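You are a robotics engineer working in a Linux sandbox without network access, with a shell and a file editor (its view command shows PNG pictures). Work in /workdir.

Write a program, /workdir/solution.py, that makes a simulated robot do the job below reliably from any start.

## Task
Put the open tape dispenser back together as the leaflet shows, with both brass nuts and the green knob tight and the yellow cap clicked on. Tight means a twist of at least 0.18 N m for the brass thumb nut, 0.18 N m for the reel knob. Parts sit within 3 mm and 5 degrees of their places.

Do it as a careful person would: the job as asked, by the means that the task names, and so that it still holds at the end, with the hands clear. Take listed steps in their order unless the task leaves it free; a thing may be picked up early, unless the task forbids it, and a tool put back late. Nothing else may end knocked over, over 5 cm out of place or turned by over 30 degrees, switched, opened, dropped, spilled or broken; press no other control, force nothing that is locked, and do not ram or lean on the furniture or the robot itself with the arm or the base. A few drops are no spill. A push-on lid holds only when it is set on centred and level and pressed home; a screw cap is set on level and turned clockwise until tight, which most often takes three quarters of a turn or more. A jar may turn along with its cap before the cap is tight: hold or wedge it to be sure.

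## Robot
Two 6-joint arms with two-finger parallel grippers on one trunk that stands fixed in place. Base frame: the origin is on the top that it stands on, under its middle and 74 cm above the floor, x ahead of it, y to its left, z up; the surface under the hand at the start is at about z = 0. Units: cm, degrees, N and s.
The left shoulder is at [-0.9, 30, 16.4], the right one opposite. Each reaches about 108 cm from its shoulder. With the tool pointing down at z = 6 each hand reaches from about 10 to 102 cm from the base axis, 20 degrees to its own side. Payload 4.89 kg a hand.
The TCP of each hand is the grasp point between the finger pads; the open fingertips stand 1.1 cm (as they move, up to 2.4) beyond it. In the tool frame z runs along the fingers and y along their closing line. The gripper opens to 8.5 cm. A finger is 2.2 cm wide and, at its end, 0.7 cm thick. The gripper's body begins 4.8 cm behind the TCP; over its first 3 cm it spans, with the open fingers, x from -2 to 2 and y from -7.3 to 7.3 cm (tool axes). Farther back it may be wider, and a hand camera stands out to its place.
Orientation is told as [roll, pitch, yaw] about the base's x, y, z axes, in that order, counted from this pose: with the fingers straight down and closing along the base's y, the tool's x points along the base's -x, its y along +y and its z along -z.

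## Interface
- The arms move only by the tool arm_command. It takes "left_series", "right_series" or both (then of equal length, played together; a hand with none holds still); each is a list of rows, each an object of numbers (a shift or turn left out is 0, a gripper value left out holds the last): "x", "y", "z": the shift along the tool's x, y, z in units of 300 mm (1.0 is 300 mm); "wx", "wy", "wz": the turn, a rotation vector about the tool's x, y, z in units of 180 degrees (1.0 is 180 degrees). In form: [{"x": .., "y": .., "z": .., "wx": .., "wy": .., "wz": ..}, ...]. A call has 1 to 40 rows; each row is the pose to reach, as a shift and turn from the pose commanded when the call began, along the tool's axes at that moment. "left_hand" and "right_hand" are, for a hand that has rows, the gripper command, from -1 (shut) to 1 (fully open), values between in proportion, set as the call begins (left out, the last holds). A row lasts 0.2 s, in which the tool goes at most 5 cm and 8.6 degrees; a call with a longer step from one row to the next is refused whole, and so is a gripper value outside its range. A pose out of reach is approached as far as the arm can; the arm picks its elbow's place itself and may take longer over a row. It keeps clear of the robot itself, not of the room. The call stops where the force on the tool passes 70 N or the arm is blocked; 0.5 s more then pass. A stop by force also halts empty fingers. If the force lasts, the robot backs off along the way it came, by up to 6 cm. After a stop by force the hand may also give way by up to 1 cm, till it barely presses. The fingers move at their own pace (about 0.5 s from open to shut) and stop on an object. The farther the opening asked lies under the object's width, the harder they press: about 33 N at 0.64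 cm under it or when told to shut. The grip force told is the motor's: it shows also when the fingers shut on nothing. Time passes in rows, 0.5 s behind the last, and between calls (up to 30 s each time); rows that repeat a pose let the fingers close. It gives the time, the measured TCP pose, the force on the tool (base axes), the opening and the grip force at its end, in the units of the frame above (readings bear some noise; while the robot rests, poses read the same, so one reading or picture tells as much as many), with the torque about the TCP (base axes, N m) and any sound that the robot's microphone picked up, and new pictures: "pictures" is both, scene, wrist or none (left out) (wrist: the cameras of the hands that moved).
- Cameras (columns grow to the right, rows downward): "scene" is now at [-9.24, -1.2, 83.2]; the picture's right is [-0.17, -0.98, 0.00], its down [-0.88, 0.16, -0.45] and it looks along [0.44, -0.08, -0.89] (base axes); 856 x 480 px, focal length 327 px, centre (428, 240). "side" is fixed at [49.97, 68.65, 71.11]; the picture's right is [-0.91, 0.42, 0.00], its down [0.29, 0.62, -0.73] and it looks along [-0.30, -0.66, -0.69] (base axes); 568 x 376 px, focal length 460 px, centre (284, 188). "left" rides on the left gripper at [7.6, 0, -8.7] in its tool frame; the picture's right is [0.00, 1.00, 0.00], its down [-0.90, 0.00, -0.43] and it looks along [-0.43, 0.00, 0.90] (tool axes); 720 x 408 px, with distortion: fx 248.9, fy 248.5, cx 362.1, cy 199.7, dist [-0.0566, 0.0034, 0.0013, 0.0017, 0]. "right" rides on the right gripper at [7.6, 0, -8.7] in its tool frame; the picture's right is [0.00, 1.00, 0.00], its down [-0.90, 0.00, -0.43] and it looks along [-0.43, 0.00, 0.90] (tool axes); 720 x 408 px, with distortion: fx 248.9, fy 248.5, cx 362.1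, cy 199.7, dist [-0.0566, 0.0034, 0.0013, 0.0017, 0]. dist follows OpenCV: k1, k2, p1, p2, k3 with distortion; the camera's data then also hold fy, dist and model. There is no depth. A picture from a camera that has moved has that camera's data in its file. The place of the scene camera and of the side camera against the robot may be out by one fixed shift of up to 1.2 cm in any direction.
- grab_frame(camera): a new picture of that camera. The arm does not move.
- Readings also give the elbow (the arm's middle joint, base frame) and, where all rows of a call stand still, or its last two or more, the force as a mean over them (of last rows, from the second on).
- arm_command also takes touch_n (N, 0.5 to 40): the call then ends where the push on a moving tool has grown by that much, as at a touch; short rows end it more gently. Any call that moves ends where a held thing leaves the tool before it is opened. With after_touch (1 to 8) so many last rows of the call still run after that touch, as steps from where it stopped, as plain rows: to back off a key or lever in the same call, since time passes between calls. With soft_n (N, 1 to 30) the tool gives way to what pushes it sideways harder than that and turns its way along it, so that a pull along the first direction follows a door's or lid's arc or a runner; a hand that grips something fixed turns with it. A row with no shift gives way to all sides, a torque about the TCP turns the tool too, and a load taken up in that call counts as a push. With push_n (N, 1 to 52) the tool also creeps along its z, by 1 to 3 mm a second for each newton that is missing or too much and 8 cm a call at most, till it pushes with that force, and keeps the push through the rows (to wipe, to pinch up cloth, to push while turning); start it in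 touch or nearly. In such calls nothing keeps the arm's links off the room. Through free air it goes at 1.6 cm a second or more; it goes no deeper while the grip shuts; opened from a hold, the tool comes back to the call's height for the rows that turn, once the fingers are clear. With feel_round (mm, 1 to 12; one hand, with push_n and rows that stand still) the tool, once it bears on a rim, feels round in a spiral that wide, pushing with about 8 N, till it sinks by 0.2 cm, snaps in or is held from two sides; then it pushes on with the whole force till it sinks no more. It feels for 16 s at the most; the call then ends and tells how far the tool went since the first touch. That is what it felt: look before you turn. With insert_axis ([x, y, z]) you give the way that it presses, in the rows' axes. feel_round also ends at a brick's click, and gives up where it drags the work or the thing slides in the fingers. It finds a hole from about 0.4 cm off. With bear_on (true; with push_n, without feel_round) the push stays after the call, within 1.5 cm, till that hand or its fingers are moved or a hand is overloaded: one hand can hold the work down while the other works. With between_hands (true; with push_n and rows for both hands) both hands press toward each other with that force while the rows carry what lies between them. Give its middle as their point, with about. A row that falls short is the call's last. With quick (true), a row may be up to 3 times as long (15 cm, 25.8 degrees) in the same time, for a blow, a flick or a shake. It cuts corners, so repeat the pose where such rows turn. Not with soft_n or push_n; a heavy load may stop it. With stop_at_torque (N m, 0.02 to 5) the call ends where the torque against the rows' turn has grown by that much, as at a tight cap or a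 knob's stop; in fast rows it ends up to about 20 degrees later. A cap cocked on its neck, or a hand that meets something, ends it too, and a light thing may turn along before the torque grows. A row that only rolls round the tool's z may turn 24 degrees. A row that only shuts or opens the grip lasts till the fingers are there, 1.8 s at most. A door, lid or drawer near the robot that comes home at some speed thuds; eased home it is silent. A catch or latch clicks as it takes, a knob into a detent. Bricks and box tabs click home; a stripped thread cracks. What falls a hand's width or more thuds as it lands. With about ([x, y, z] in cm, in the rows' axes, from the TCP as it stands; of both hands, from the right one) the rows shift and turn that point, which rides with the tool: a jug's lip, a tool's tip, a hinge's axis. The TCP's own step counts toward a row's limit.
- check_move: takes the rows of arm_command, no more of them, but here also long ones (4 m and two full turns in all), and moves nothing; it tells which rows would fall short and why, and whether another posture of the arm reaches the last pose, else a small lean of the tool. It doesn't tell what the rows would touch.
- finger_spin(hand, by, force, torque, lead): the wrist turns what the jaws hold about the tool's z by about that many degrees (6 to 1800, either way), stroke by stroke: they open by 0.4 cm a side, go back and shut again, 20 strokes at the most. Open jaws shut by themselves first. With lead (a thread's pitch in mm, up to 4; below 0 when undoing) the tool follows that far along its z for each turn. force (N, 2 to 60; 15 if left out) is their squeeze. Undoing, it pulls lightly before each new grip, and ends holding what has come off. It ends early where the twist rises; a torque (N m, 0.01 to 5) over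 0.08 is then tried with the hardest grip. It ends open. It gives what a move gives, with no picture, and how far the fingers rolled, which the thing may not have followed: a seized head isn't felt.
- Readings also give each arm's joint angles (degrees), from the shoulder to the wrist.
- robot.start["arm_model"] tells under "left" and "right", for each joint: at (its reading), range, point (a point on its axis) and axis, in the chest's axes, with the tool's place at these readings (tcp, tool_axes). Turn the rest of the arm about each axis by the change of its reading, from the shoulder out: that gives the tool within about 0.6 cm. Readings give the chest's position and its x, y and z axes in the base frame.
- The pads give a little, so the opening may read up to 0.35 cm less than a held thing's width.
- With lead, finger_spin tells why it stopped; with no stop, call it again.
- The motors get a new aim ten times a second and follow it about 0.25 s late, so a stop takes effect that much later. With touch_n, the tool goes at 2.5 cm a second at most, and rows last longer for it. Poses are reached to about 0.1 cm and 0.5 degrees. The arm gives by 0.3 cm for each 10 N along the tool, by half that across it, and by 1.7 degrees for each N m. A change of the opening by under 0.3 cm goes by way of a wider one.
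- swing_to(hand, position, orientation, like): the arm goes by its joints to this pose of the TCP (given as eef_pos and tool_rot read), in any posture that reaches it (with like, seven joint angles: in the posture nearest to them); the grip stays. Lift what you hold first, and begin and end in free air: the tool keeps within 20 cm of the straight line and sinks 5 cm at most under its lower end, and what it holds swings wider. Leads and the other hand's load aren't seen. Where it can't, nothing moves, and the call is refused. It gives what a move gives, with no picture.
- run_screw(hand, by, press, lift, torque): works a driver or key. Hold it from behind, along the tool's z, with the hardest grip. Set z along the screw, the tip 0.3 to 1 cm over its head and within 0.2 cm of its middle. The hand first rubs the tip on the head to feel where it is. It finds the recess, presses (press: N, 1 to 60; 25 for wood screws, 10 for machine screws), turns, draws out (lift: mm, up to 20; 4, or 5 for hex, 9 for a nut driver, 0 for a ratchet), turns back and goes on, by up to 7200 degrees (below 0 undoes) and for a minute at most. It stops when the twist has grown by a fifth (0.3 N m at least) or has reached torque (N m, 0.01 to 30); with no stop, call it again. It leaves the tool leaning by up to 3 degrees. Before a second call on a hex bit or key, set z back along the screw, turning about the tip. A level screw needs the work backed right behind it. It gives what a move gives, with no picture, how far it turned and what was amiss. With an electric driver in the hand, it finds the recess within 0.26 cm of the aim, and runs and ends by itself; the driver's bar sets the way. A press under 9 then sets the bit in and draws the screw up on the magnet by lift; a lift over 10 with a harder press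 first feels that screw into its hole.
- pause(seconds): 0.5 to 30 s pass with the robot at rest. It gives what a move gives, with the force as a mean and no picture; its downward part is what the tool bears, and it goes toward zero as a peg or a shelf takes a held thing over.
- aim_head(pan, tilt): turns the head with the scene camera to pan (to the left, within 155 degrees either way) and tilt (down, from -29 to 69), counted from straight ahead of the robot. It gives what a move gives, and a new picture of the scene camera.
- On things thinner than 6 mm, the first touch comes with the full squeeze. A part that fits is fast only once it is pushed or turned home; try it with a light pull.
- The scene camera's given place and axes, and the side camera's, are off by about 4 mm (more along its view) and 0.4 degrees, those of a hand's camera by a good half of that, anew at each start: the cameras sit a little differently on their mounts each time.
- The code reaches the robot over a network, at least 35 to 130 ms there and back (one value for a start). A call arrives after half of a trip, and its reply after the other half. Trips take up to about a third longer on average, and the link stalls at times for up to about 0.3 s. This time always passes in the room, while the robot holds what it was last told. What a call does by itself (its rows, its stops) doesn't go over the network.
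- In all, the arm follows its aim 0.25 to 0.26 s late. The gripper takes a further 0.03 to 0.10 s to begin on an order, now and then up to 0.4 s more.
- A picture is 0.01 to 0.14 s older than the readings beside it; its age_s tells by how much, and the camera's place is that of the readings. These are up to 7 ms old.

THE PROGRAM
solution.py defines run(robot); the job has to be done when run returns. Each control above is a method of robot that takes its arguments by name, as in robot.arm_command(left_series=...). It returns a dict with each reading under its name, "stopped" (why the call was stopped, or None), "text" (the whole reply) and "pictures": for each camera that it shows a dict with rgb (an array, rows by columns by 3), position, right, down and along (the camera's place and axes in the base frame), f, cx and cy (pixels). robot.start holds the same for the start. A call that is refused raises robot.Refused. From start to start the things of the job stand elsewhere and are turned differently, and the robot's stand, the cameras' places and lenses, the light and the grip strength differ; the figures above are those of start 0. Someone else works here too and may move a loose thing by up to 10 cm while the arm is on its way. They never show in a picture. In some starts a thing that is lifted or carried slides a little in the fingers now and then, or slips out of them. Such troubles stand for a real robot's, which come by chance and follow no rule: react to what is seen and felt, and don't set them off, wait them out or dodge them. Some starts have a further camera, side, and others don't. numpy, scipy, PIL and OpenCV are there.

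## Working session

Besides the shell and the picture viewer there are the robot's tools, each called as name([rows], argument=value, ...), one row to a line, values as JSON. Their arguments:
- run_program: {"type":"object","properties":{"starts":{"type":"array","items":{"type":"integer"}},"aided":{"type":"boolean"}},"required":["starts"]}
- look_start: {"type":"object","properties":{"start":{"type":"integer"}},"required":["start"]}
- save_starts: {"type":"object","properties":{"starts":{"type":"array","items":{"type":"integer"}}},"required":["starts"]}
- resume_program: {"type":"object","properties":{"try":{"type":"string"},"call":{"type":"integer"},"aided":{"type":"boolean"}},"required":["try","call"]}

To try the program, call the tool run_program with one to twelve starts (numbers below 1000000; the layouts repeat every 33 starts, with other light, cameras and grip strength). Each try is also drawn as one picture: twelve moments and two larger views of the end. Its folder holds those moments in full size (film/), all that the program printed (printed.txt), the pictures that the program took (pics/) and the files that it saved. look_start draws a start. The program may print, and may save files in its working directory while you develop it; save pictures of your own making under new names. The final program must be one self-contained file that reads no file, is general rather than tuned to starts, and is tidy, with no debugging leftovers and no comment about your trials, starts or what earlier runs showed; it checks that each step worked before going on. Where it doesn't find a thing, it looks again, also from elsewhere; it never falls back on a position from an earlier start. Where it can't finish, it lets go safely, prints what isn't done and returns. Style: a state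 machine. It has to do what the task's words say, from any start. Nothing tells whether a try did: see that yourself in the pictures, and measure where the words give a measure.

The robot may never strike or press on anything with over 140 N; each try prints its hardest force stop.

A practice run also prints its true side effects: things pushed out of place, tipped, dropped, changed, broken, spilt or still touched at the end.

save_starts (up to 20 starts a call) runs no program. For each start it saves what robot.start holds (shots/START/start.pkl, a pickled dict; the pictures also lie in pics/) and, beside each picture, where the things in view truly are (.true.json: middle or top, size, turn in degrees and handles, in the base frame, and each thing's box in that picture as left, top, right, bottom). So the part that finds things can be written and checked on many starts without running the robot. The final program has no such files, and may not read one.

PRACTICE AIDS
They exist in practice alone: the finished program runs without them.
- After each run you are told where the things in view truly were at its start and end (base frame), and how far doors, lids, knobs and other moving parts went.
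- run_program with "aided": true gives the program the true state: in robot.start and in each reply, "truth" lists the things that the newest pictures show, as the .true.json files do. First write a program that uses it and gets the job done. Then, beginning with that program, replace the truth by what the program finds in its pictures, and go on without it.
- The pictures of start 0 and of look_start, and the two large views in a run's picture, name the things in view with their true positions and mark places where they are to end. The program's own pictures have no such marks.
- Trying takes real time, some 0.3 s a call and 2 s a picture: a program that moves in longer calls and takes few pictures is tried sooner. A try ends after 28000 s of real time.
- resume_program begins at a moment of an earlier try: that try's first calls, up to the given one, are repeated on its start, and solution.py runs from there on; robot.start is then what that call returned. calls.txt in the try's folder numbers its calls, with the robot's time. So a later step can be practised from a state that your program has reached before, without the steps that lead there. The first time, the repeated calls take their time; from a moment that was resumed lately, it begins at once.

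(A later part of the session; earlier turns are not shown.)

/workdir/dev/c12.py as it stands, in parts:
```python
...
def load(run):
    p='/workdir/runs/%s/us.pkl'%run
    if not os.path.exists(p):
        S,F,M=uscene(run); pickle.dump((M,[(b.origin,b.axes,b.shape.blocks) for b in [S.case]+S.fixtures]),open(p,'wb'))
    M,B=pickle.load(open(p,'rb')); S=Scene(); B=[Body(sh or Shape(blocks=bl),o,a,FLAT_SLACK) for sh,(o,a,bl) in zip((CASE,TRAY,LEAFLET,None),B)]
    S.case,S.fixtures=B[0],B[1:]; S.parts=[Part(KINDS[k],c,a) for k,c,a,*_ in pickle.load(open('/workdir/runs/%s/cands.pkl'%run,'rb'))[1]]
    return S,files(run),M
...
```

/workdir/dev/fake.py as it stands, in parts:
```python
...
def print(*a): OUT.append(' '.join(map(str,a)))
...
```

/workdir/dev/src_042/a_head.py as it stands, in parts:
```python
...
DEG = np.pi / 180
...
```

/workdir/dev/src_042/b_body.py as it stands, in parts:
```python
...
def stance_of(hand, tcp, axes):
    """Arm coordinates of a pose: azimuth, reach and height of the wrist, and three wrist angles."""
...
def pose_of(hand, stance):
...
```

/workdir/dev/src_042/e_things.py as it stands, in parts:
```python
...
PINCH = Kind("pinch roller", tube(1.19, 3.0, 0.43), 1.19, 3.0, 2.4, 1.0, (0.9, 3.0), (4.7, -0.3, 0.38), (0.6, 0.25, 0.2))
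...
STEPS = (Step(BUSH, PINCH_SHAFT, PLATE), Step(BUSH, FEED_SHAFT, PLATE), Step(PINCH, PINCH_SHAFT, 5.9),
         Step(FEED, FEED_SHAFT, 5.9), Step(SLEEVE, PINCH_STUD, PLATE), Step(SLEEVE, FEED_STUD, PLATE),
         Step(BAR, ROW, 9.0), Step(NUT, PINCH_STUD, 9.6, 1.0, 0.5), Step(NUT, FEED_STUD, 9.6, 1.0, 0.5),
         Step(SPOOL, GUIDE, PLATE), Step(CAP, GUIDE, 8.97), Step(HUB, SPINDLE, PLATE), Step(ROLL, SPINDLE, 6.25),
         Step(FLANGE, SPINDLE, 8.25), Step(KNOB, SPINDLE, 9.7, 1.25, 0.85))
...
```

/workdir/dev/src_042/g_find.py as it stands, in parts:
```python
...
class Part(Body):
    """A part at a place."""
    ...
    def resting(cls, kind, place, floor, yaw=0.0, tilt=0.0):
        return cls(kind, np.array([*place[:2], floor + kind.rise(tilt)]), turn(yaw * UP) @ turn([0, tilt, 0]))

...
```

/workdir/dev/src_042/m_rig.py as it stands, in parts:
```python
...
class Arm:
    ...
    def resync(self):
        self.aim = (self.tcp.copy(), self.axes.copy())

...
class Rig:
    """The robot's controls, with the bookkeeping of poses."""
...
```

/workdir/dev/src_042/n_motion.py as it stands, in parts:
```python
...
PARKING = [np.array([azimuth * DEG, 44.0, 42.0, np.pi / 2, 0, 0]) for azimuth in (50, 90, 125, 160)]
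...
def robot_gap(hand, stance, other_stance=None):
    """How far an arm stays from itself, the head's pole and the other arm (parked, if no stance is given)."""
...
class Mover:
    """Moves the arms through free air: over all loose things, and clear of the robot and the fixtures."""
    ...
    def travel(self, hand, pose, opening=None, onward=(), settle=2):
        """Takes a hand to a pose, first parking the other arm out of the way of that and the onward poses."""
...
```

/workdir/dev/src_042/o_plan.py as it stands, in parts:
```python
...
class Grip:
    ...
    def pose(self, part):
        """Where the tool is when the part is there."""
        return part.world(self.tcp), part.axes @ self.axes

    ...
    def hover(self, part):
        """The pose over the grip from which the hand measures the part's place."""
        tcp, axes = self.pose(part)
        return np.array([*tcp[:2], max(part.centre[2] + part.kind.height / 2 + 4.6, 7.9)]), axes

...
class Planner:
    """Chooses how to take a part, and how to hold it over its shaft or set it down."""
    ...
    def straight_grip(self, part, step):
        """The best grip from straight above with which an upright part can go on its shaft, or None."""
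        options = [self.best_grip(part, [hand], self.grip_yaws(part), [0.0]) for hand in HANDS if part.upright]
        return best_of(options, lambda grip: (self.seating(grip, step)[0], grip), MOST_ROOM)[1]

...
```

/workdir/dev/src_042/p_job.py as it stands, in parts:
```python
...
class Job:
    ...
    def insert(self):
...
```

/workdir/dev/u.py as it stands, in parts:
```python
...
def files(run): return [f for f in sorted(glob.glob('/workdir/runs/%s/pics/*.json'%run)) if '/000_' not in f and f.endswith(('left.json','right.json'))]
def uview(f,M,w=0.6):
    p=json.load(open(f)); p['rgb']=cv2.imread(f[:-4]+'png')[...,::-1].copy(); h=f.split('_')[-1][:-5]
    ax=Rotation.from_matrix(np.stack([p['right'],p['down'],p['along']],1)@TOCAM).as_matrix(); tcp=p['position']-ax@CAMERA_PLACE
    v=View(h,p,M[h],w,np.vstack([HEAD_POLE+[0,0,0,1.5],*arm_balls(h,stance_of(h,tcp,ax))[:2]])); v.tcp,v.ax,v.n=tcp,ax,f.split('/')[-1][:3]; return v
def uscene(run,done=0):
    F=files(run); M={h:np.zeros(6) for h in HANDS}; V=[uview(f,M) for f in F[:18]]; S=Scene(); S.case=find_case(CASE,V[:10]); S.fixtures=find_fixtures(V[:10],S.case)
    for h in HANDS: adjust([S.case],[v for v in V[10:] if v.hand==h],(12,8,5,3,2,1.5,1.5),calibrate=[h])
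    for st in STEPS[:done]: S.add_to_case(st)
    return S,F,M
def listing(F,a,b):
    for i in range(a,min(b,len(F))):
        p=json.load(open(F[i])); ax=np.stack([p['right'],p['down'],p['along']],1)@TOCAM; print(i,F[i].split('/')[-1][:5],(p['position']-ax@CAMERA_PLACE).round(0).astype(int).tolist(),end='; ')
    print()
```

View /workdir/runs/042_start163/film.png

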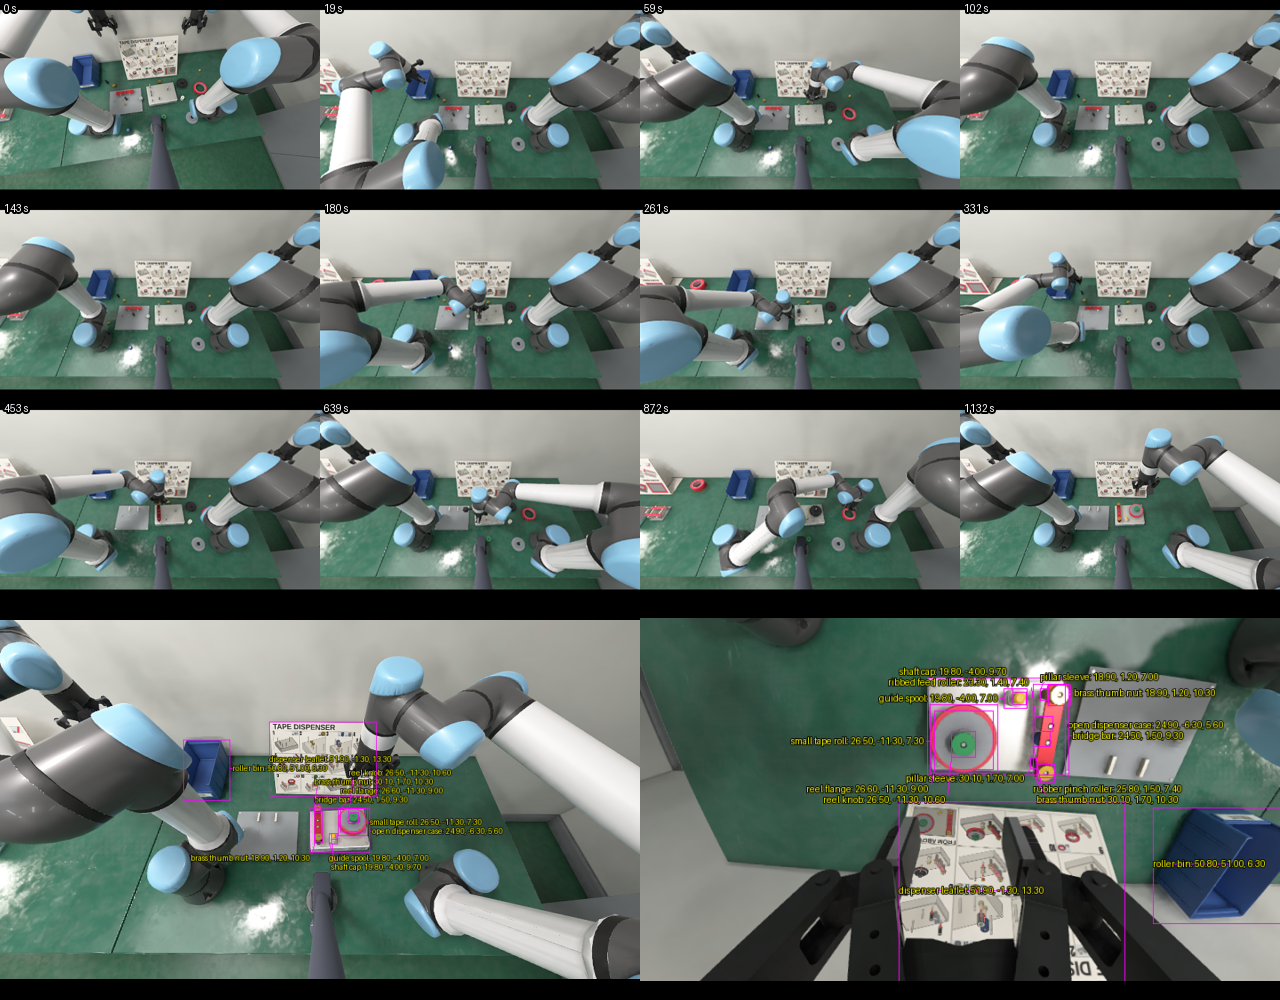

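```bash
cd /workdir; grep -n "^STEPS" -A20 src/e_things.py | cut -c1-170; cat > dev/w3.py <<'EOF'
import sys; sys.path.insert(0,'/workdir/dev')
from u import *
F=files(sys.argv[1]); listing(F,int(sys.argv[2]),int(sys.argv[3]))
EOF
python dev/w3.py 042_start163 17 50; awk '{d=$2-p; p=$2; if(d>9) print $0, d}' runs/042_start163/calls.txt | head -30
```

```text
106:STEPS = (Step(BUSH, PINCH_SHAFT, PLATE), Step(BUSH, FEED_SHAFT, PLATE), Step(PINCH, PINCH_SHAFT, 5.9),
107-         Step(FEED, FEED_SHAFT, 5.9), Step(SLEEVE, PINCH_STUD, PLATE), Step(SLEEVE, FEED_STUD, PLATE),
108-         Step(BAR, ROW, 9.0), Step(NUT, PINCH_STUD, 9.6, 1.0, 0.5), Step(NUT, FEED_STUD, 9.6, 1.0, 0.5),
109-         Step(SPOOL, GUIDE, PLATE), Step(CAP, GUIDE, 8.97), Step(HUB, SPINDLE, PLATE), Step(ROLL, SPINDLE, 6.25),
110-         Step(FLANGE, SPINDLE, 8.25), Step(KNOB, SPINDLE, 9.7, 1.25, 0.85))
111-
112-TRAY_TOP, BAR_REST, BIN_TOP = 0.8, 2.0, 13.0
113-TRAY = Shape([(1.0, y, 0.3, TRAY_TOP, 2.3) for y in (3.0, 8.6)], [], rectangle(10.0, 12.5, TRAY_TOP, trim=0.5),
114-             [([-10, -12.5, 0], [10, 12.5, TRAY_TOP])] + [([4.9, y - 0.5, 0], [8.7, y + 0.5, BAR_REST]) for y in (-3.4, 3.4)])
115-LEAFLET_RISE = np.array([np.cos(62 * DEG), 0, np.sin(62 * DEG)])
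116-LEAFLET = Shape([], [], [([0, y, 0], [0, y + 14, 0]) for y in (-21, -7, 7)]
117-                + [([0, y, 0], [0, y, 0] + 20 * LEAFLET_RISE) for y in (-21, 21)],
118-                [([x, -21, 0], [20, 21, z + 0.3]) for x, _, z in np.arange(0.0, 31.0, 1.0)[:, None] * LEAFLET_RISE]
119-                + [([20, -150, 0], [40, 150, 150])])
17 053_l [25, -5, 17]; 18 058_r [21, 23, 8]; 19 063_r [21, 23, 3]; 20 066_r [26, 2, 15]; 21 075_r [26, 2, 16]; 22 079_l [20, 40, 8]; 23 086_l [20, 40, 3]; 24 093_l [46, 28, 8]; 25 100_l [46, 28, 3]; 26 102_l [24, 1, 15]; 27 110_l [24, 1, 16]; 28 113_l [1, 20, 8]; 29 117_l [1, 20, 3]; 30 124_l [46, 28, 8]; 31 129_l [46, 28, 3]; 32 132_l [26, 2, 16]; 33 138_l [26, 2, 16]; 34 140_l [24, 10, 8]; 35 145_l [23, 10, 4]; 36 147_l [24, 1, 16]; 37 153_l [24, 2, 16]; 38 156_l [25, 21, 9]; 39 161_l [25, 21, 5]; 40 163_l [30, 2, 17]; 41 169_l [31, 2, 16]; 42 172_l [42, 37, 9]; 43 178_l [42, 36, 4]; 44 185_l [46, 34, 9]; 45 191_l [46, 34, 4]; 46 193_l [19, 1, 17]; 47 200_l [19, 1, 16]; 48 202_l [31, 22, 8]; 49 207_l [31, 22, 4]; 
25 51.1 s arm_command 12.7
43 102.2 s arm_command 18.6
57 134.9 s arm_command 12.9
86 192.0 s arm_command 11.2
90 220.4 s arm_command 25.4
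143 313.6 s arm_command 19.7
200 453.0 s finger_spin 59.7
202 519.2 s finger_spin 61
204 537.0 s finger_spin 12.4
206 549.5 s finger_spin 10.9
225 638.8 s finger_spin 59.9
227 703.7 s finger_spin 60.9
229 722.6 s finger_spin 14.9
231 736.3 s finger_spin 11.1
356 1019.2 s finger_spin 61.8
358 1085.9 s finger_spin 62.9
360 1112.7 s finger_spin 23
362 1126.3 s finger_spin 11.4
```

```bash
cd /workdir; cat src/m_rig.py; sed -n 1,119p src/b_body.py
```

```text
# ---------------------------------------------------------------- driving the arms

ROW_SHIFT, ROW_TURN, ROWS_PER_CALL = 4.7, 8.2 * DEG, 40


class Dropped(Exception):
    """A held part has left the fingers."""


class Arm:
    """What is known of one arm: its measured pose, the pose last commanded, and its camera's correction."""

    def __init__(self, hand, reply):
        self.hand, self.mount = hand, np.zeros(6)
        self.read(reply)
        self.resync()

    def read(self, reply):
        self.tcp = np.array(reply[self.hand + "_eef_pos"], float)
        self.axes = Rotation.from_euler("xyz", reply[self.hand + "_tool_rot"], degrees=True).as_matrix() @ POINTING_DOWN
        self.opening = reply[self.hand + "_gripper_width"]

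    def resync(self):
        self.aim = (self.tcp.copy(), self.axes.copy())

    @property
    def stance(self):
        return stance_of(self.hand, *self.aim)

    def rows(self, poses):
        tcp, axes = self.aim
        return [dict(zip(("x", "y", "z", "wx", "wy", "wz"),
                         map(float, [*(p - tcp) @ axes / 30, *Rotation.from_matrix(axes.T @ r).as_rotvec() / np.pi])))
                for p, r in poses]


def straight(start, end, shift=ROW_SHIFT, turn_step=ROW_TURN):
    """Rows along a straight line from one pose to another."""
    rotvec = Rotation.from_matrix(end[1] @ start[1].T).as_rotvec()
    count = int(np.ceil(max(np.linalg.norm(end[0] - start[0]) / shift, np.linalg.norm(rotvec) / turn_step, 1e-6)))
    return [(start[0] + (end[0] - start[0]) * k, turn(rotvec * k) @ start[1]) for k in np.arange(1, count + 1) / count]


def sweep(start, end, hand):
    """Stances, a row apart, that swing the arm round its own foot from one stance to another."""
    shares = np.linspace(0, 1, 13)
    poses = [pose_of(hand, start + (end - start) * k) for k in shares]
    effort = np.cumsum([0] + [max(np.linalg.norm(b[0] - a[0]) / ROW_SHIFT, angle_between(a[1], b[1]) / ROW_TURN, 1e-6)
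                              for a, b in zip(poses, poses[1:])])
    marks = np.linspace(0, effort[-1], int(np.ceil(effort[-1])) + 1)[1:]
    return [start + (end - start) * k for k in np.interp(marks, effort, shares)]


class Rig:
    """The robot's controls, with the bookkeeping of poses."""

    def __init__(self, robot):
        self.robot = robot
        self.arms = {hand: Arm(hand, robot.start) for hand in HANDS}
        self.cap_clicked = False

    def call(self, control, **arguments):
        reply = getattr(self.robot, control)(**arguments)
        for arm in self.arms.values():
            arm.read(reply)
        for sound in re.findall(r"\b(snap|pop)\b", reply["text"]):
            self.cap_clicked = sound == "snap"
        if "left the tool" in reply["text"]:
            for arm in self.arms.values():
                arm.resync()
            raise Dropped("a part left the fingers")
        return reply

    def follow(self, paths, openings=None, **options):
        """Plays rows of poses for one hand or both; the reply's "complete" tells whether all were reached."""
        length = max(map(len, paths.values()))
        paths = {hand: path + path[-1:] * (length - len(path)) for hand, path in paths.items()}
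        grips = {hand + "_hand": float(np.clip(2 * opening / FULL_OPENING - 1, -1, 1))
                 for hand, opening in (openings or {}).items() if opening is not None}
        for first in range(0, length, ROWS_PER_CALL):
            chunk = {hand: path[first:first + ROWS_PER_CALL] for hand, path in paths.items()}
            series = {hand + "_series": self.arms[hand].rows(path) for hand, path in chunk.items()}
            reply = self.call("arm_command", **series, **grips, **options)
            reply["complete"] = not reply["stopped"] and "out of reach" not in reply["text"]
            for hand, path in chunk.items():
                arm = self.arms[hand]
                arm.aim = path[-1]
                if not reply["complete"] or "push_n" in options or np.linalg.norm(arm.tcp - arm.aim[0]) > 0.6:
                    arm.resync()
            if not reply["complete"]:
                break
        return reply

    def balls(self, hand):
        return arm_balls(hand, self.arms[hand].stance)

    def look(self, hand):
        picture = self.robot.grab_frame(camera=hand)["pictures"][hand]
        in_the_way = np.vstack([HEAD_POLE + [0, 0, 0, 1.5], *self.balls(hand)[:2], *self.balls(other(hand))])
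        return View(hand, picture, self.arms[hand].mount, self.arms[hand].opening, in_the_way)
# ---------------------------------------------------------------- the robot's shape

HANDS = ("left", "right")
MIRROR = {"left": np.array([1.0, 1, 1]), "right": np.array([1.0, -1, 1])}
POINTING_DOWN = np.diag([-1.0, 1, -1])
SHOULDER = np.array([6.0, 42.0, 16.4])
UPPER_ARM, FOREARM, WRIST_OFFSET, WRIST_LINK, WRIST_TO_TCP = 42.5, 39.2, 13.35, 10.0, 24.2
FULL_OPENING = 8.5
CAMERA_PLACE = np.array([7.6, 0.0, -8.7])


def other(hand):
    return HANDS[1 - HANDS.index(hand)]


def tool_axes(yaw, tilt=0.0):
    """Tool axes; a positive tilt leans the fingers away from the camera's side."""
    return turn(yaw * UP) @ turn([0, -tilt, 0]) @ POINTING_DOWN


def fingertip(opening):
    """How far the fingertips stand beyond the TCP."""
    return np.sqrt(5.75 ** 2 - (opening / 2 - 0.57) ** 2) - 3.3


def stance_of(hand, tcp, axes):
    """Arm coordinates of a pose: azimuth, reach and height of the wrist, and three wrist angles."""
    x, z = axes[:, 0] * MIRROR[hand], axes[:, 2] * MIRROR[hand]
    wrist = tcp * MIRROR[hand] - WRIST_TO_TCP * z - SHOULDER
    reach = np.sqrt(max(wrist[0] ** 2 + wrist[1] ** 2 - WRIST_OFFSET ** 2, 1.0))
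    azimuth = np.arctan2(wrist[1], wrist[0]) + np.arctan2(WRIST_OFFSET, reach)
    ahead, aside = heading(azimuth), heading(azimuth + np.pi / 2)
    pitch = np.pi / 2 - np.arctan2(z @ ahead, -z[2])
    link = np.sin(pitch) * ahead + np.cos(pitch) * UP
    roll = np.arctan2(np.cross(z, link) @ x, -link @ x)
    return np.array([azimuth, reach, wrist[2], pitch, np.arcsin(np.clip(z @ aside, -1, 1)), roll])


def pose_of(hand, stance):
    azimuth, reach, height, pitch, lean, roll = stance
    ahead, aside = heading(azimuth), heading(azimuth + np.pi / 2)
    link = np.sin(pitch) * ahead + np.cos(pitch) * UP
    z = np.cos(lean) * (np.cos(pitch) * ahead - np.sin(pitch) * UP) + np.sin(lean) * aside
    x = np.sin(roll) * np.cross(z, link) - np.cos(roll) * link
    tcp = SHOULDER + reach * ahead - WRIST_OFFSET * aside + height * UP + WRIST_TO_TCP * z
    x, z = x * MIRROR[hand], z * MIRROR[hand]
    return tcp * MIRROR[hand], np.stack([x, np.cross(z, x), z], 1)


def arm_bend(stance):
    """Shoulder and elbow angles of a stance."""
    _, reach, height, pitch = stance[:4]
    out, up = reach - WRIST_LINK * np.sin(pitch), height - WRIST_LINK * np.cos(pitch)
    cosine = (out ** 2 + up ** 2 - UPPER_ARM ** 2 - FOREARM ** 2) / (2 * UPPER_ARM * FOREARM)
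    elbow = np.arccos(np.clip(cosine, -1, 1))
    return np.arctan2(out, up) - np.arctan2(FOREARM * np.sin(elbow), UPPER_ARM + FOREARM * np.cos(elbow)), elbow


def in_range(stance):
    shoulder, elbow = arm_bend(stance)
    return (22 * DEG < elbow < 155 * DEG and shoulder > -85 * DEG and abs(stance[0]) < 165 * DEG
            and abs(stance[4]) < 62 * DEG and abs(stance[5]) < 168 * DEG)


def rod(a, b, radius, count):
    """A row of balls (x, y, z, radius) from a to b."""
    a, b = np.array([[*a, radius], [*b, radius]])
    return a + (b - a) * (np.arange(count) / (count - 1))[:, None]


HAND_BALLS = np.array([[0, 0, 0.8, 1.7], [0, 1.8, -2, 2.2], [0, -1.8, -2, 2.2], [0, 3.8, -5.5, 2.8],
                       [0, -3.8, -5.5, 2.8], [0, 0, -9, 4.6], [0, 0, -14, 4.2], [0, 0, -19, 4.0],
                       [8.0, 0, -9.8, 3.0], [-4.2, 0, -8.8, 2.4]])
HEAD_POLE = np.vstack([[[0, 0, 1.5, 3.4], [0, 0, 4.6, 3.4]], rod([-9, 0, 9], [-1, 0, 9], 2.5, 4),
                       rod([-2, 0, 10], [-19, 0, 85], 1.6, 26)])


def arm_balls(hand, stance):
    """Balls that cover an arm, in three groups: foot and upper arm, forearm, wrist and hand."""
    azimuth, reach, height, pitch = stance[:4]
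    ahead, aside = heading(azimuth), heading(azimuth + np.pi / 2)
    shoulder = arm_bend(stance)[0]
    elbow = SHOULDER + UPPER_ARM * (np.sin(shoulder) * ahead + np.cos(shoulder) * UP)
    wrist = SHOULDER + reach * ahead + height * UP
    knuckle = wrist - WRIST_LINK * (np.sin(pitch) * ahead + np.cos(pitch) * UP)
    upper = np.vstack([[[*SHOULDER[:2], 0, 7.8]], rod(SHOULDER - 11 * UP, SHOULDER + 2 * UP, 6.4, 4),
                       rod(SHOULDER - 5 * aside, SHOULDER - 15.5 * aside, 6.6, 4),
                       rod(SHOULDER - 13.8 * aside, elbow - 13.8 * aside, 5.4, 10),
                       rod(elbow - 15.5 * aside, elbow - 2 * aside, 6.6, 4)])
    fore = np.vstack([rod(elbow - 0.7 * aside, knuckle - 0.7 * aside, 4.4, 10),
                      rod(knuckle + 2 * aside, knuckle - 9 * aside, 4.4, 4)])
    lower = rod(knuckle - WRIST_OFFSET * aside, wrist - WRIST_OFFSET * aside, 4.6, 3)
    for group in (upper, fore, lower):
        group[:, :3] *= MIRROR[hand]
    tcp, axes = pose_of(hand, stance)
    gripper = np.column_stack([tcp + HAND_BALLS[:, :3] @ axes.T, HAND_BALLS[:, 3]])
    return upper, fore, np.vstack([lower, gripper])


def gap(a, b):
    """The least distance between two sets of balls."""
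    return (cdist(a[:, :3], b[:, :3]) - a[:, 3:] - b[:, 3]).min()


def gripper_boxes(opening):
    """Boxes (low corner, high corner) in tool axes that cover the fingers, then the rest of the hand."""
    inner, tip = opening / 2, fingertip(opening)
    finger = [([-1.1, inner, tip - 3.8], [1.1, inner + 0.75, tip]),
              ([-1.1, inner, tip - 3.8], [1.1, inner + 1.1, tip - 1.7]),
              ([-1.3, inner, tip - 4.5], [1.3, inner + 1.9, tip - 3.3]),
              ([-1.3, inner, tip - 6.0], [1.3, inner + 3.1, tip - 4.0]),
              ([-2.0, inner, tip - 6.0], [2.0, inner + 1.4, tip - 3.9]),
              ([-2.0, min(inner, 2.0), -9.3], [2.0, max(6.3, inner + 3.1), tip - 6.0])]
    boxes = finger + [([lo[0], -hi[1], lo[2]], [hi[0], -lo[1], hi[2]]) for lo, hi in finger]
    boxes += [([-3.8, -3.8, -20], [3.8, 3.8, -6.3]), ([-5.8, -2.2, -11], [-3.8, 2.2, -6.8]),
              ([3.8, -2.2, -12.5], [10.2, 2.2, -7.6])]
    return np.array(boxes, float)
```

```bash
cd /workdir; cat > dev/w4.py <<'EOF'
import sys; sys.path.insert(0,'/workdir/dev')
from u import *
run='042_start163'
S,F,M=uscene(run,2)
pickle.dump((M,[(b.origin,b.axes,b.shape.blocks) for b in [S.case]+S.fixtures]),open('/workdir/runs/%s/us.pkl'%run,'wb'))
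print([(b.origin.round(1)) for b in S.fixtures], S.fixtures[2].shape.blocks)
v=uview(F[27],M); print(v.tcp,stance_of('left',v.tcp,v.ax)/[DEG,1,1,DEG,DEG,DEG])
g=uview(F[28],M); print(g.tcp,stance_of('left',g.tcp,g.ax)/[DEG,1,1,DEG,DEG,DEG])
class R: start=pickle.load(open('/workdir/shots/31/start.pkl','rb'))
for pk in range(2):
    rig=Rig(R); A=rig.arms['left']; A.tcp,A.axes=v.tcp,v.ax; A.resync(); A.opening=3
    B=rig.arms['right']; B.tcp,B.axes=pose_of('right',PARKING[pk]); B.resync(); B.opening=3
    mv=Mover(rig,[S.case,*S.fixtures]); mv.play=lambda *a,**k:None
    P=Planner(S); part=Part.resting(PINCH,np.array([1.3,20.6]),0); S.parts=[part]
    for i in range(10):
        gr=P.straight_grip(part,STEPS[2]); h=gr.hover(part); st=stance_of(gr.hand,*h)
        try: mv.travel(gr.hand,h,gr.opening+1.6,[gr.pose(part)]); ok=True
        except NoWay: ok=False; P.failures.append((gr.hand,gr.pose(part),40*DEG))
        print(pk,gr.hand,(st/[DEG,1,1,DEG,DEG,DEG]).round(0),ok,'gap',round(robot_gap(gr.hand,st),1),[round(robot_gap(gr.hand,st,p),1) for p in PARKING])
        if ok: break
EOF
python dev/w4.py
```

```text
[array([23.7, 22.2,  0. ]), array([42.3, -1.1,  0. ]), array([0., 0., 0.])] [[[36.25 42.25  0.  ]
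  [84.25 73.5  13.  ]]]
[23.642  1.462 15.86 ] [-48.889  41.876  23.658  89.367  -0.03   51.431]
[ 1.138 20.407  7.812] [-70.273  23.486  15.084 101.464   3.517 -16.996]
0 right [-82.  61.  16.  90.   0.   4.] False gap 6.5 [np.float64(6.5), np.float64(6.5), np.float64(6.5), np.float64(6.5)]
0 right [-82.  61.  16.  90.   0. -41.] False gap 6.5 [np.float64(6.5), np.float64(6.5), np.float64(6.5), np.float64(6.5)]
0 right [-82.  61.  16.  90.   0.  49.] False gap 6.5 [np.float64(6.4), np.float64(6.5), np.float64(6.5), np.float64(6.5)]
0 right [-82.  61.  16.  90.   0. -86.] False gap 6.5 [np.float64(6.2), np.float64(6.5), np.float64(6.5), np.float64(6.5)]
0 right [-82.  61.  16.  90.   0.  94.] False gap 6.5 [np.float64(6.5), np.float64(6.5), np.float64(6.5), np.float64(6.5)]
0 right [ -82.   61.   16.   90.    0. -131.] False gap 6.5 [np.float64(2.3), np.float64(6.5), np.float64(6.5), np.float64(6.5)]
0 right [-82.  61.  16.  90.   0. 139.] False gap 6.5 [np.float64(6.5), np.float64(6.5), np.float64(6.5), np.float64(6.5)]Traceback (most recent call last):
  File "/workdir/dev/w4.py", line 16, in <module>
    gr=P.straight_grip(part,STEPS[2]); h=gr.hover(part); st=stance_of(gr.hand,*h)
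                                         ^^^^^^^^
AttributeError: 'NoneType' object has no attribute 'hover'
```

```bash
cd /workdir; cat src/a_head.py src/e_things.py | head -150; awk 'length>135' solution.py | wc -l
```

```text
"""Reassembles the open tape dispenser with two arms and their hand cameras.

Lengths are in cm, forces in N, and angles in radians unless a name says degrees.
"""
import contextlib
import copy
import functools
import itertools
import re
from collections import Counter
from dataclasses import dataclass
from enum import Enum, auto

import cv2
import numpy as np
from scipy import ndimage
from scipy.spatial.distance import cdist
from scipy.spatial.transform import Rotation

UP = np.array([0.0, 0.0, 1.0])
DEG = np.pi / 180


def unit(v):
    return v / np.maximum(np.linalg.norm(v, axis=-1, keepdims=True), 1e-9)


def turn(rotvec):
    return Rotation.from_rotvec(rotvec).as_matrix()


def angle_between(a, b):
    return Rotation.from_matrix(a.T @ b).magnitude()


def heading(angle):
    return np.array([np.cos(angle), np.sin(angle), 0 * angle]).T




# ---------------------------------------------------------------- the dispenser and its surroundings

def rectangle(half_x, half_y, z, trim=0.0):
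    corners = np.array([[half_x, half_y, z], [-half_x, half_y, z], [-half_x, -half_y, z], [half_x, -half_y, z]])
    return [(a + trim * unit(b - a), b - trim * unit(b - a)) for a, b in zip(corners, np.roll(corners, -1, 0))]


def turned(steps, rims):
    """A round shape from its steps (radius, foot, top), the lowest first, and its rims (height, radius)."""
    return Shape([(0, 0, *step) for step in steps], [(0, 0, *rim) for rim in rims])


def tube(radius, height, bore):
    return turned([(radius, 0, height)], itertools.product((0, height), (radius, bore)))


@dataclass(frozen=True, eq=False)
class Kind:
    """One sort of part, standing on its foot."""
    name: str
    shape: Shape
    radius: float
    height: float
    width: float            # between the pads
    hold: float             # height of the fingertips over its foot
    face: tuple             # radius and height of a ring on its plainest upper face
    tone: tuple             # that face's colour, as `tone` gives it
    spread: tuple = (0.45, 0.15, 0.15)
    rolls: bool = True      # it can come to rest on its side
    one_way: bool = False   # it works only with the right end up
    band: tuple = None      # from and to which height the pads can hold it, if not all over

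    @property
    def middle(self):
        return self.height / 2 * UP

    def rise(self, tilt):
        """The height of its middle over its lowest point when it is tilted."""
        steps = self.shape.posts[:, 2:] if len(self.shape.posts) else np.array([[self.width / 2, 0, self.height]])
        return np.max(steps[:, :1] * np.sin(tilt) + (self.height / 2 - steps[:, 1:]) * np.cos(tilt))


BUSH = Kind("bush", tube(0.8, 0.9, 0.43), 0.8, 0.9, 1.6, 0.2, (0.62, 0.9), (4.8, 0.1, -0.5), (0.6, 0.15, 0.3))
PINCH = Kind("pinch roller", tube(1.19, 3.0, 0.43), 1.19, 3.0, 2.4, 1.0, (0.9, 3.0), (4.7, -0.3, 0.38), (0.6, 0.25, 0.2))
FEED = Kind("feed roller", tube(1.16, 3.0, 0.43), 1.16, 3.0, 2.36, 1.0, (0.8, 3.0), (5.3, 0, 0))
SLEEVE = Kind("sleeve", tube(0.77, 4.0, 0.34), 0.77, 4.0, 1.55, 1.6, (0.55, 4.0), (4.2, -0.04, -0.03))
BAR = Kind("bridge bar", Shape([], [(0, y, 0.6, radius) for y, radius in ((-5.6, 0.35), (-1.23, 0.44), (1.23, 0.44), (5.6, 0.35))],
                               rectangle(1.3, 6.8, 0.6, trim=0.2), [([-1.3, -6.8, 0], [1.3, 6.8, 0.6])]),
           6.9, 0.6, 2.6, -0.2, (0.6, 0.6), (4.7, 1.0, 0.08), (0.45, 0.35, 0.2), rolls=False)
NUT = Kind("thumb nut", turned([(0.68, 0, 0.6), (1.25, 0.6, 1.5)], [(1.5, 1.25), (1.5, 0.35), (0.6, 1.25), (0, 0.68), (0, 0.35)]),
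           1.25, 1.5, 2.55, 0.45, (0.8, 1.5), (4.8, 0.17, -0.72), (0.6, 0.17, 0.35), one_way=True, band=(0.6, 1.5))
SPOOL = Kind("guide spool", turned([(1.3, 0, 0.6), (0.85, 0.6, 3.3), (1.3, 3.3, 3.9)], itertools.product((0, 3.9), (1.3, 0.43))),
             1.3, 3.9, 2.6, 0.3, (0.85, 3.9), (5.35, 0, -0.02))
CAP = Kind("cap", turned([(0.8, 0, 1.2), (0.55, 1.2, 1.5)], [(1.2, 0.8), (0, 0.8), (0, 0.39)]),
           0.8, 1.5, 1.6, 0.35, (0.35, 1.5), (4.9, 0.2, -0.98), (0.45, 0.15, 0.25), one_way=True, band=(0, 1.2))
HUB = Kind("reel hub", turned([(2.17, 0, 0.95), (4.58, 0.95, 1.24), (3.75, 1.24, 2.14), (3.53, 2.14, 2.43), (1.29, 2.43, 4.6)],
                              [(4.6, 1.29), (4.6, 0.43), (2.43, 3.53), (1.24, 4.58), (0, 2.17), (0, 0.43)]),
           4.58, 4.6, 2.58, 2.75, (3.0, 1.24), (4.15, 0, 0), (0.6, 0.15, 0.15), rolls=False, one_way=True, band=(2.43, 4.6))
ROLL = Kind("tape roll", turned([(5.27, 0, 2.0)], [(2.0, 5.25), (2.0, 3.83), (0, 5.27)]),
            5.27, 2.0, 1.6, 1.2, (4.7, 2.0), (4.8, 1.0, 0.18), (0.45, 0.35, 0.2), rolls=False)
FLANGE = Kind("reel flange", turned([(4.6, 0, 0.3), (1.95, 0.3, 1.5)], [(1.5, 1.92), (1.5, 1.33), (0.3, 4.6)]),
              4.6, 1.5, 3.94, 0.55, (3.2, 0.3), (4.95, -0.02, 0.03), rolls=False, one_way=True, band=(0.3, 1.5))
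KNOB = Kind("reel knob", tube(1.71, 1.6, 0.44), 1.71, 1.6, 3.5, 0.4, (1.1, 1.6), (4.65, -0.75, -0.43), (0.45, 0.3, 0.13),
            one_way=True)
LOOK_ALIKES = {BUSH: (CAP,), FEED: (SPOOL,)}


@dataclass(frozen=True)
class Shaft:
    """A shaft or stud, in the frame of the case."""
    name: str
    x: float
    y: float
    radius: float
    tip: float


PLATE, CASE_RIM = 5.0, 4.55
PINCH_SHAFT, FEED_SHAFT = Shaft("pinch shaft", -7.8, 1.23, 0.39, 9.55), Shaft("feed shaft", -7.8, -1.23, 0.39, 9.55)
PINCH_STUD, FEED_STUD = Shaft("pinch-side stud", -7.8, 5.6, 0.29, 10.9), Shaft("feed-side stud", -7.8, -5.6, 0.29, 10.9)
GUIDE, SPINDLE = Shaft("guide shaft", -2.6, -5.0, 0.39, 9.85), Shaft("spindle", 5.0, 1.4, 0.39, 11.1)
SHAFTS = (PINCH_SHAFT, FEED_SHAFT, PINCH_STUD, FEED_STUD, GUIDE, SPINDLE)
ROW = Shaft("row of shafts", -7.8, 0.0, 0.0, 10.9)
CASE = Shape([(shaft.x, shaft.y, shaft.radius, PLATE, shaft.tip - 0.16) for shaft in SHAFTS],
             [(shaft.x, shaft.y, shaft.tip, 0.08 + 0.4 * shaft.radius) for shaft in SHAFTS]
             + [(shaft.x, shaft.y, PLATE, shaft.radius) for shaft in SHAFTS],
             rectangle(10.68, 7.6, CASE_RIM, trim=1.0),
             [([-10.2, -7.15, 0], [10.2, 7.15, PLATE]), ([-10.68, -7.6, 0], [10.68, 7.6, CASE_RIM])])


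@dataclass(frozen=True)
class Step:
    """One step of the leaflet: a part goes down a shaft till its foot is at the height of its seat."""
    kind: Kind
    shaft: Shaft
    seat: float
    pitch_mm: float = 0.0
    thread: float = 0.0     # how much of the way is screwed

    def __str__(self):
        return f"{self.kind.name} on the {self.shaft.name}"


STEPS = (Step(BUSH, PINCH_SHAFT, PLATE), Step(BUSH, FEED_SHAFT, PLATE), Step(PINCH, PINCH_SHAFT, 5.9),
         Step(FEED, FEED_SHAFT, 5.9), Step(SLEEVE, PINCH_STUD, PLATE), Step(SLEEVE, FEED_STUD, PLATE),
         Step(BAR, ROW, 9.0), Step(NUT, PINCH_STUD, 9.6, 1.0, 0.5), Step(NUT, FEED_STUD, 9.6, 1.0, 0.5),
         Step(SPOOL, GUIDE, PLATE), Step(CAP, GUIDE, 8.97), Step(HUB, SPINDLE, PLATE), Step(ROLL, SPINDLE, 6.25),
         Step(FLANGE, SPINDLE, 8.25), Step(KNOB, SPINDLE, 9.7, 1.25, 0.85))

1
```

```bash
cd /workdir; cat src/g_find.py
```

```text
# ---------------------------------------------------------------- finding things

FLAT_SLACK = (1, 1, 0, 0, 0, 0.1)
RING = heading(np.arange(12) * 30 * DEG)
ON_ITS_RIM = {NUT: 46 * DEG, HUB: 135 * DEG}
ROBOT_FEET = Body(Shape([(0, 0, 3.4, 0, 5)] + [(*(SHOULDER * side)[:2], 7.4, 0, 5) for side in MIRROR.values()]), np.zeros(3))


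def find_flat(shape, level, plan, views, yaws, count, flips=(0.0,), others=()):
    """The best place for a shape that stands on the bench and has straight edges at a known height."""
    score, yaw = plan.match(shape, level, yaws)
    bodies = [Body(shape, [*GRID[cell], 0], turn((yaw[cell] + flip) * UP), FLAT_SLACK)
              for cell in peaks(score, 1.5, count) for flip in flips]
    for body in bodies:
        adjust([body], views, (6, 4, 2.5, 1.5), others)
    return max(bodies, key=lambda body: likeness(body, views, others))


def find_case(shape, views):
    return find_flat(shape, CASE_RIM, Plan(views, CASE_RIM), views, np.arange(0, 180, 3) * DEG, 4, (0.0, np.pi))


def find_fixtures(views, case):
    """The tray, the leaflet with the wall behind it, and the blue bin if there is one."""
    plan, yaws = Plan(views, TRAY_TOP / 2), np.arange(-21, 22, 1.5) * DEG
    fixtures = [find_flat(TRAY, TRAY_TOP, plan, views, yaws, 3, others=[case]),
                find_flat(LEAFLET, 0, plan, views, yaws, 10, others=[case])]
    red, green, blue = np.moveaxis(plan.colour, -1, 0)
    bulk = ndimage.binary_opening((blue > 1.5 * red) & (blue > 1.15 * green), np.ones((17, 17)))
    if bulk.any():
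        low, high = GRID[bulk].min(0) - 1.5, GRID[bulk].max(0) + 1.5
        fixtures.append(Body(Shape(blocks=[([*low, 0], [*np.where(high > GRID[-1, -1], high + 15, high), BIN_TOP])]), np.zeros(3)))
    return fixtures


def tone(colour):
    """Brightness, red against green and blue against green, as logarithms."""
    red, green, blue = np.moveaxis(np.log(colour + 12), -1, 0)
    return np.stack([(red + green + blue) / 3, red - green, blue - green], -1)


def colour_fit(kind, colour, leeway=1.0):
    """From 1 for the colour of this kind of part down to 0."""
    return 1 / (1 + (((tone(colour) - kind.tone) / kind.spread) ** 2).sum(-1) ** 2 / (5 * leeway ** 4))


class Part(Body):
    """A part at a place."""

    def __init__(self, kind, centre, axes=np.eye(3)):
        super().__init__(kind.shape, centre - axes @ kind.middle, axes, (1, 1, 0, 0, 0, 0.1 * (kind is BAR)))
        self.kind, self.score = kind, 0.0
        if self.tipped:
            lying = abs(self.tilt - np.pi / 2) < DEG
            self.slack = np.array([0, 1, 1, 0.2, 0, 0] if lying else [0.15, 0.15, 0.15, 0.03, 0.05, 0.1 * (kind is BAR)])

    @classmethod
    def resting(cls, kind, place, floor, yaw=0.0, tilt=0.0):
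        return cls(kind, np.array([*place[:2], floor + kind.rise(tilt)]), turn(yaw * UP) @ turn([0, tilt, 0]))

    def reversed(self):
        part = Part(self.kind, self.centre, self.axes * [-1, 1, -1])
        part.score = self.score
        return part

    def doubles(self):
        """What else a standing part could be: itself the other way up, or a part that looks like it."""
        floor = self.centre[2] - self.kind.height / 2
        alike = [Part.resting(kind, self.centre, floor) for kind in LOOK_ALIKES.get(self.kind, ())]
        return alike + [self.reversed()] * (self.kind in (NUT, CAP))

    @property
    def centre(self):
        return self.world(self.kind.middle)

    @property
    def yaw(self):
        return np.arctan2(-self.axes[0, 1], self.axes[1, 1])

    @property
    def tilt(self):
        return np.arccos(np.clip(self.axes[2, 2], -1, 1))

    @property
    def upright(self):
        return self.tilt < 4 * DEG

    @property
    def tipped(self):
        return 4 * DEG <= self.tilt < 172 * DEG

    @property
    def lengthwise(self):
        return self.axes[:, 1 if self.kind is BAR else 2]

    @property
    def handle(self):
        """The width at which the pads hold it as it lies, and from and to which of its own heights."""
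        kind = self.kind
        if kind is HUB and self.tilt > np.pi / 2:
            return kind.shape.posts[0, 2:] * [2, 1, 1]
        on_edge = kind is BAR and abs(self.axes[2, 0]) > 0.9
        return kind.height if on_edge else kind.width, *(kind.band or (0, kind.height))

    def rate(self, views, others):
        """Notes and returns how much the pictures look like this part, by its edges and its colour."""
        radius, height = self.kind.face
        ring = self.world(radius * RING + height * UP)
        if self.tilt > 120 * DEG:
            ring = self.world(0.7 * self.kind.radius * RING)
        elif self.tilt > 60 * DEG and self.kind.rolls:
            ring = self.centre + 0.4 * RING + 0.7 * self.kind.radius * UP
        colours = [np.zeros((0, 3))]
        for view in views:
            pixels = view.project(ring)
            hidden = np.any([body.hides(ring, view.place) for body in others], axis=0)
            colours.append(view.sample(pixels)[view.sees(pixels) & ~hidden])
        colours = np.vstack(colours)
        fit = colour_fit(self.kind, np.median(colours, axis=0), 1.3 if self.tipped else 1.0) if len(colours) else 0.0
        self.score = likeness(self, views, others) - 0.4 * (1 - fit)
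        return self.score


class Scene:
    """Where the case, the fixtures and the loose parts are."""

    def __init__(self):
        self.case, self.fixtures, self.parts = None, [], []
        self.mirages = []       # finds that a closer look did not bear out

    def replace(self, old, *new):
        self.parts = [part for part in self.parts if part is not old] + list(new)

    def bodies(self, near, reach, without=None):
        """The case, the fixtures, and the loose parts near a place."""
        return [self.case, *self.fixtures] + [part for part in self.parts if part is not without
                                              and np.linalg.norm((part.centre - near)[:2]) < reach + part.kind.radius]

    def seated(self, step, yaw=0.0, foot=None):
        """The part of a step on its shaft, with its foot at its seat or at another height."""
        place = [step.shaft.x, step.shaft.y, step.seat if foot is None else foot]
        return Part(step.kind, self.case.world(place + step.kind.middle), self.case.axes @ turn(yaw * UP))

    def on_shaft(self, step, views):
        """The part of a step at that height on its shaft at which the views show it best, rated by the clearest view."""
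        parts = [self.seated(step, 0, foot) for foot in np.arange(step.seat - 0.1, step.shaft.tip + 0.2, 0.1)]
        part = max(parts, key=lambda part: likeness(part, views, [self.case]) - 0.08 * (part.origin[2] > step.seat + 0.25))
        part.score = max(part.rate([view], [self.case]) for view in views)
        return step.kind is ROLL and self.cocked_roll(step, views) or part

    def cocked_roll(self, step, views):
        """The roll, if the views show it aslant on the hub much better than level; else None."""
        aslant = [Part.resting(ROLL, self.seated(step).centre + off * heading(yaw), floor, yaw, tilt * DEG)
                  for yaw in np.arange(12) * 30 * DEG for off, floor, tilt in ((0.4, step.seat, 7), (1.8, PLATE, 21))]
        level, cocked = (self.likeliest(self.fitted(guesses, views, level_shifts(0.6, 0.15), (5, 4, 2.5, 1.5, 1.5)), views)
                         for guesses in ([self.seated(step)], aslant))
        lead = exactness(cocked, views, [self.case]) + cocked.score - exactness(level, views, [self.case]) - level.score
        self.lead = lead, level.score, cocked.score, cocked.tilt / DEG  #DEV
        return cocked if cocked.tipped and lead > 0.25 else None

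    def add_to_case(self, step):
        self.case.shape = self.case.shape.joined(step.kind.shape, np.array([step.shaft.x, step.shaft.y, step.seat]))

    def floor(self, places):
        """The height of the bench, the tray or the case's plate at these places."""
        points = np.concatenate([places[..., :2], np.zeros_like(places[..., :1])], -1)
        on_tray, on_case = ((np.abs(body.local(points)[..., :2]) < body.shape.blocks[0, 1, :2]).all(-1)
                            for body in (self.fixtures[0], self.case))
        return np.where(on_case, PLATE, np.where(on_tray, TRAY_TOP, 0.0))

    def stances(self, kind, place, yaw):
        """The ways in which a part could rest at a place, the likelier ones first."""
        floor, yaws = float(self.floor(place)), np.arange(12) * 30 * DEG
        if kind is BAR:
            yield [Part.resting(kind, place, foot, yaw) for foot in {floor, BAR_REST if floor == TRAY_TOP else floor}]
            return
        yield [Part.resting(kind, place, foot, 0, tilt) for foot in set(self.floor(place + 0.8 * RING[:, :2]))
               for tilt in (0, np.pi)[:1 + (kind in (NUT, CAP))]]
        if kind.rolls:
            tray = self.fixtures[0]
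            local = tray.local(np.array([*place, 0]))[:2]
            beyond = np.abs(local) - tray.shape.blocks[0, 1, :2]
            if -0.3 < beyond.max() < max(kind.radius, kind.height / 2) + 0.5:
                outward = tray.axes[:, beyond.argmax()] * np.sign(local[beyond.argmax()])
                away = np.arctan2(outward[1], outward[0])
                if kind.height < 2:
                    leans = [(away, tilt * DEG) for tilt in (22, 32, 42, 52) if 2 * kind.radius * np.sin(tilt * DEG) > TRAY_TOP]
                else:
                    leans = [(away + change * DEG, 76 * DEG) for change in range(120, 241, 20)]
                yield [Part.resting(kind, place, 0, *lean) for lean in leans]
            yield [Part.resting(kind, place, floor, each, np.pi / 2) for each in (yaws if kind in (NUT, CAP) else yaws / 2)]
        if kind in ON_ITS_RIM:
            yield [Part.resting(kind, place, floor, each, ON_ITS_RIM[kind]) for each in yaws]

    def leanings(self, kind, place, yaw):
        """The ways in which a fallen part could lean on something."""
        floors = set(self.floor(place + kind.radius * RING[:, :2]))
        if kind is not BAR:
            return [Part.resting(kind, place, floor, each * DEG, tilt * DEG)
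                    for floor, each, tilt in itertools.product(floors, range(0, 360, 30), (14, 28, 42, 56))]
        leans = [(0, roll, 0) for roll in (22, 44, 66, 88)] + [(pitch, 0, 0) for pitch in (10, 20, 30, 40, 50)]
        turns = [turn(each * UP) @ turn(np.array(lean) * DEG) for each in (yaw, yaw + np.pi) for lean in leans]
        half = kind.shape.blocks[0, 1] - kind.middle
        return [Part(kind, np.array([*place, floor + np.abs(axes[2]) @ half]), axes) for floor in floors for axes in turns]

    def fitted(self, guesses, views, shifts, reaches):
        """The three best of these guesses, fitted to the views."""
        best = sorted(guesses, key=lambda guess: snap(guess, views, shifts, [self.case]))[-3:]
        for part in best:
            adjust([part], views, reaches, [self.case])
            part.rate(views, [self.case])
        return best

    def recognise(self, kind, place, yaw, views, thorough=False):
        """The part of this kind, in whatever stance, that the views show best near a place."""
        views, found = [view for view in views if np.linalg.norm(view.place[:2] - place) < 1.3 * view.place[2]], []
        for guesses in self.stances(kind, place, yaw):
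            found += self.fitted(guesses, views, level_shifts(2.1 if thorough else 0.6, 0.15), (2.5, 1.5, 1.5))
            if not thorough and max(part.score for part in found) > 0.62:
                break
        best = self.likeliest(found, views)
        if thorough and best.score < 0.6:
            fits = self.fitted(self.leanings(kind, place, yaw), views, level_shifts(2.4, 0.3), (5, 4, 2.5, 1.5, 1.5))
            leaning = self.likeliest(fits, views)
            if leaning.score > max(best.score + 0.1, 0.4):
                return leaning
        return best

    def likeliest(self, parts, views):
        return max(parts, key=lambda part: exactness(part, views, [self.case]) + 0.3 * part.score)

    def measure(self, part, view):
        """The part, in the same stance, at the place nearby at which a close view shows it."""
        seen = Part(part.kind, part.centre, part.axes)
        seen.slack *= np.abs(np.r_[part.axes[2], 1 - np.abs(part.axes[2])]) < 0.5
        snap(seen, [view], level_shifts(0.6, 0.1), [self.case])
        adjust([seen], [view], (3, 2, 1.5, 1.5), [self.case])
        seen.rate([view], [self.case])
        return seen

    def find_parts(self, kinds, views):
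        """Finds one loose part for each entry of `kinds`, as far as the views show them; it tries hardest for the first."""
        floor = self.floor(GRID)
        above = np.dstack([GRID, floor + 0.3]).reshape(-1, 3)
        solid = [ROBOT_FEET, self.case, *self.fixtures[1:]]
        free = np.concatenate([room_distance(row, solid, 0.3) for row in np.split(above, len(GRID))]).reshape(floor.shape) > 0.25
        plan_at = functools.lru_cache(maxsize=None)(lambda level: Plan(views, floor + level))
        likely = {kind: likely_places(kind, plan_at, free | (kind is ROLL)) for kind in dict.fromkeys(kinds)}
        found = [self.recognise(kind, place, yaw, views) for kind, places in likely.items()
                 for rank, place, yaw in places if rank < kinds.count(kind) + 2]
        self.parts, first = self.assign(found, kinds), kinds[0]
        if sum(part.kind is first and self.worth(part) > 0.2 for part in self.parts) < kinds.count(first):
            unclaimed = [(place, yaw) for _, place, yaw in likely[first]
                         if not any(overlap(Part.resting(first, place, 0, yaw), part) for part in self.parts)]
            found += [self.recognise(first, place, yaw, views, thorough=True) for place, yaw in unclaimed[:6]]
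            self.parts = self.assign(found, kinds)

    def doubts(self, part):
        """How often a closer look has not shown such a part at its place."""
        return sum(part.kind is mirage.kind and np.linalg.norm(part.centre - mirage.centre) < 1.5 for mirage in self.mirages)

    def worth(self, part):
        """How much a find counts: more if it is clear and large, less if it is in doubt or would reach into the case."""
        sunk = part.kind.rolls and self.case.distance(part.world(part.shape.points)).min() < -0.8
        return (part.score + 0.04 * min(part.kind.radius, 5)) ** 2 / 3.0 ** (self.doubts(part) + sunk)

    def assign(self, finds, kinds):
        """The finds, at most one for each entry of `kinds` and for each place, that together count the most."""
        worths = {part: self.worth(part) for part in finds if part.score > 0.25}

        def pick(ranked):
            parts, wanted = [], list(kinds)
            for part in ranked:
                if part.kind in wanted and not any(overlap(part, each) for each in parts):
                    parts.append(part)
                    wanted.remove(part.kind)
            return parts
        best = sorted(worths, key=worths.get, reverse=True)
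        for part in pick(best):
            without = [each for each in best if each.kind is not part.kind or not overlap(each, part)]
            best = max(best, without, key=lambda ranked: sum(map(worths.get, pick(ranked))))
        return pick(best)


def likely_places(kind, plan_at, free):
    """The rank, place and yaw of each spot at which the plans look like this kind of part, standing or lying."""
    radius, height = kind.face
    outlines = [(kind.shape, height, height, radius, np.arange(0, 180, 5) * DEG if kind is BAR else (0.0,))]
    if kind.rolls:
        outlines.append((Shape(lines=rectangle(kind.height / 2, kind.radius, 0)), 0, kind.radius, 0.4, np.arange(0, 180, 20) * DEG))
    if kind is BAR:
        outlines.append((Shape(lines=rectangle(kind.height / 2, kind.radius, 0)), 0, kind.width, 0.2, np.arange(0, 180, 5) * DEG))
    spots, places = [], []
    for shape, level, lift, radius, yaws in outlines:
        plan = plan_at(min((0.8, 1.5, 2.0, 3.0, 4.0), key=lambda each: abs(each - lift)))
        score, yaw = plan.match(shape, level, yaws)
        score = (score + 0.05) * mean_over(colour_fit(kind, plan.colour, 1.2), radius * RING) * free
        spots += [(rank, GRID[cell], yaw[cell]) for rank, cell in enumerate(peaks(score, 1.0, 10))]
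    for rank, place, yaw in sorted(spots, key=lambda spot: spot[0]):
        if all(np.linalg.norm(place - earlier) > 0.6 for _, earlier, _ in places):
            places.append((rank, place, yaw))
    return places


def overlap(a, b):
    return any(one.kind is not ROLL and one.distance(two.centre[None] + [0, 0, 1] * np.arange(-2, 3)[:, None]).min() < 0.3
               for one, two in ((a, b), (b, a)))


def room_distance(points, bodies, limit=10.0):
    """The distance of each point from the nearest of these bodies."""
    return np.min([body.distance(points, limit) for body in bodies] + [np.full(len(points), 99.0)], axis=0)
```

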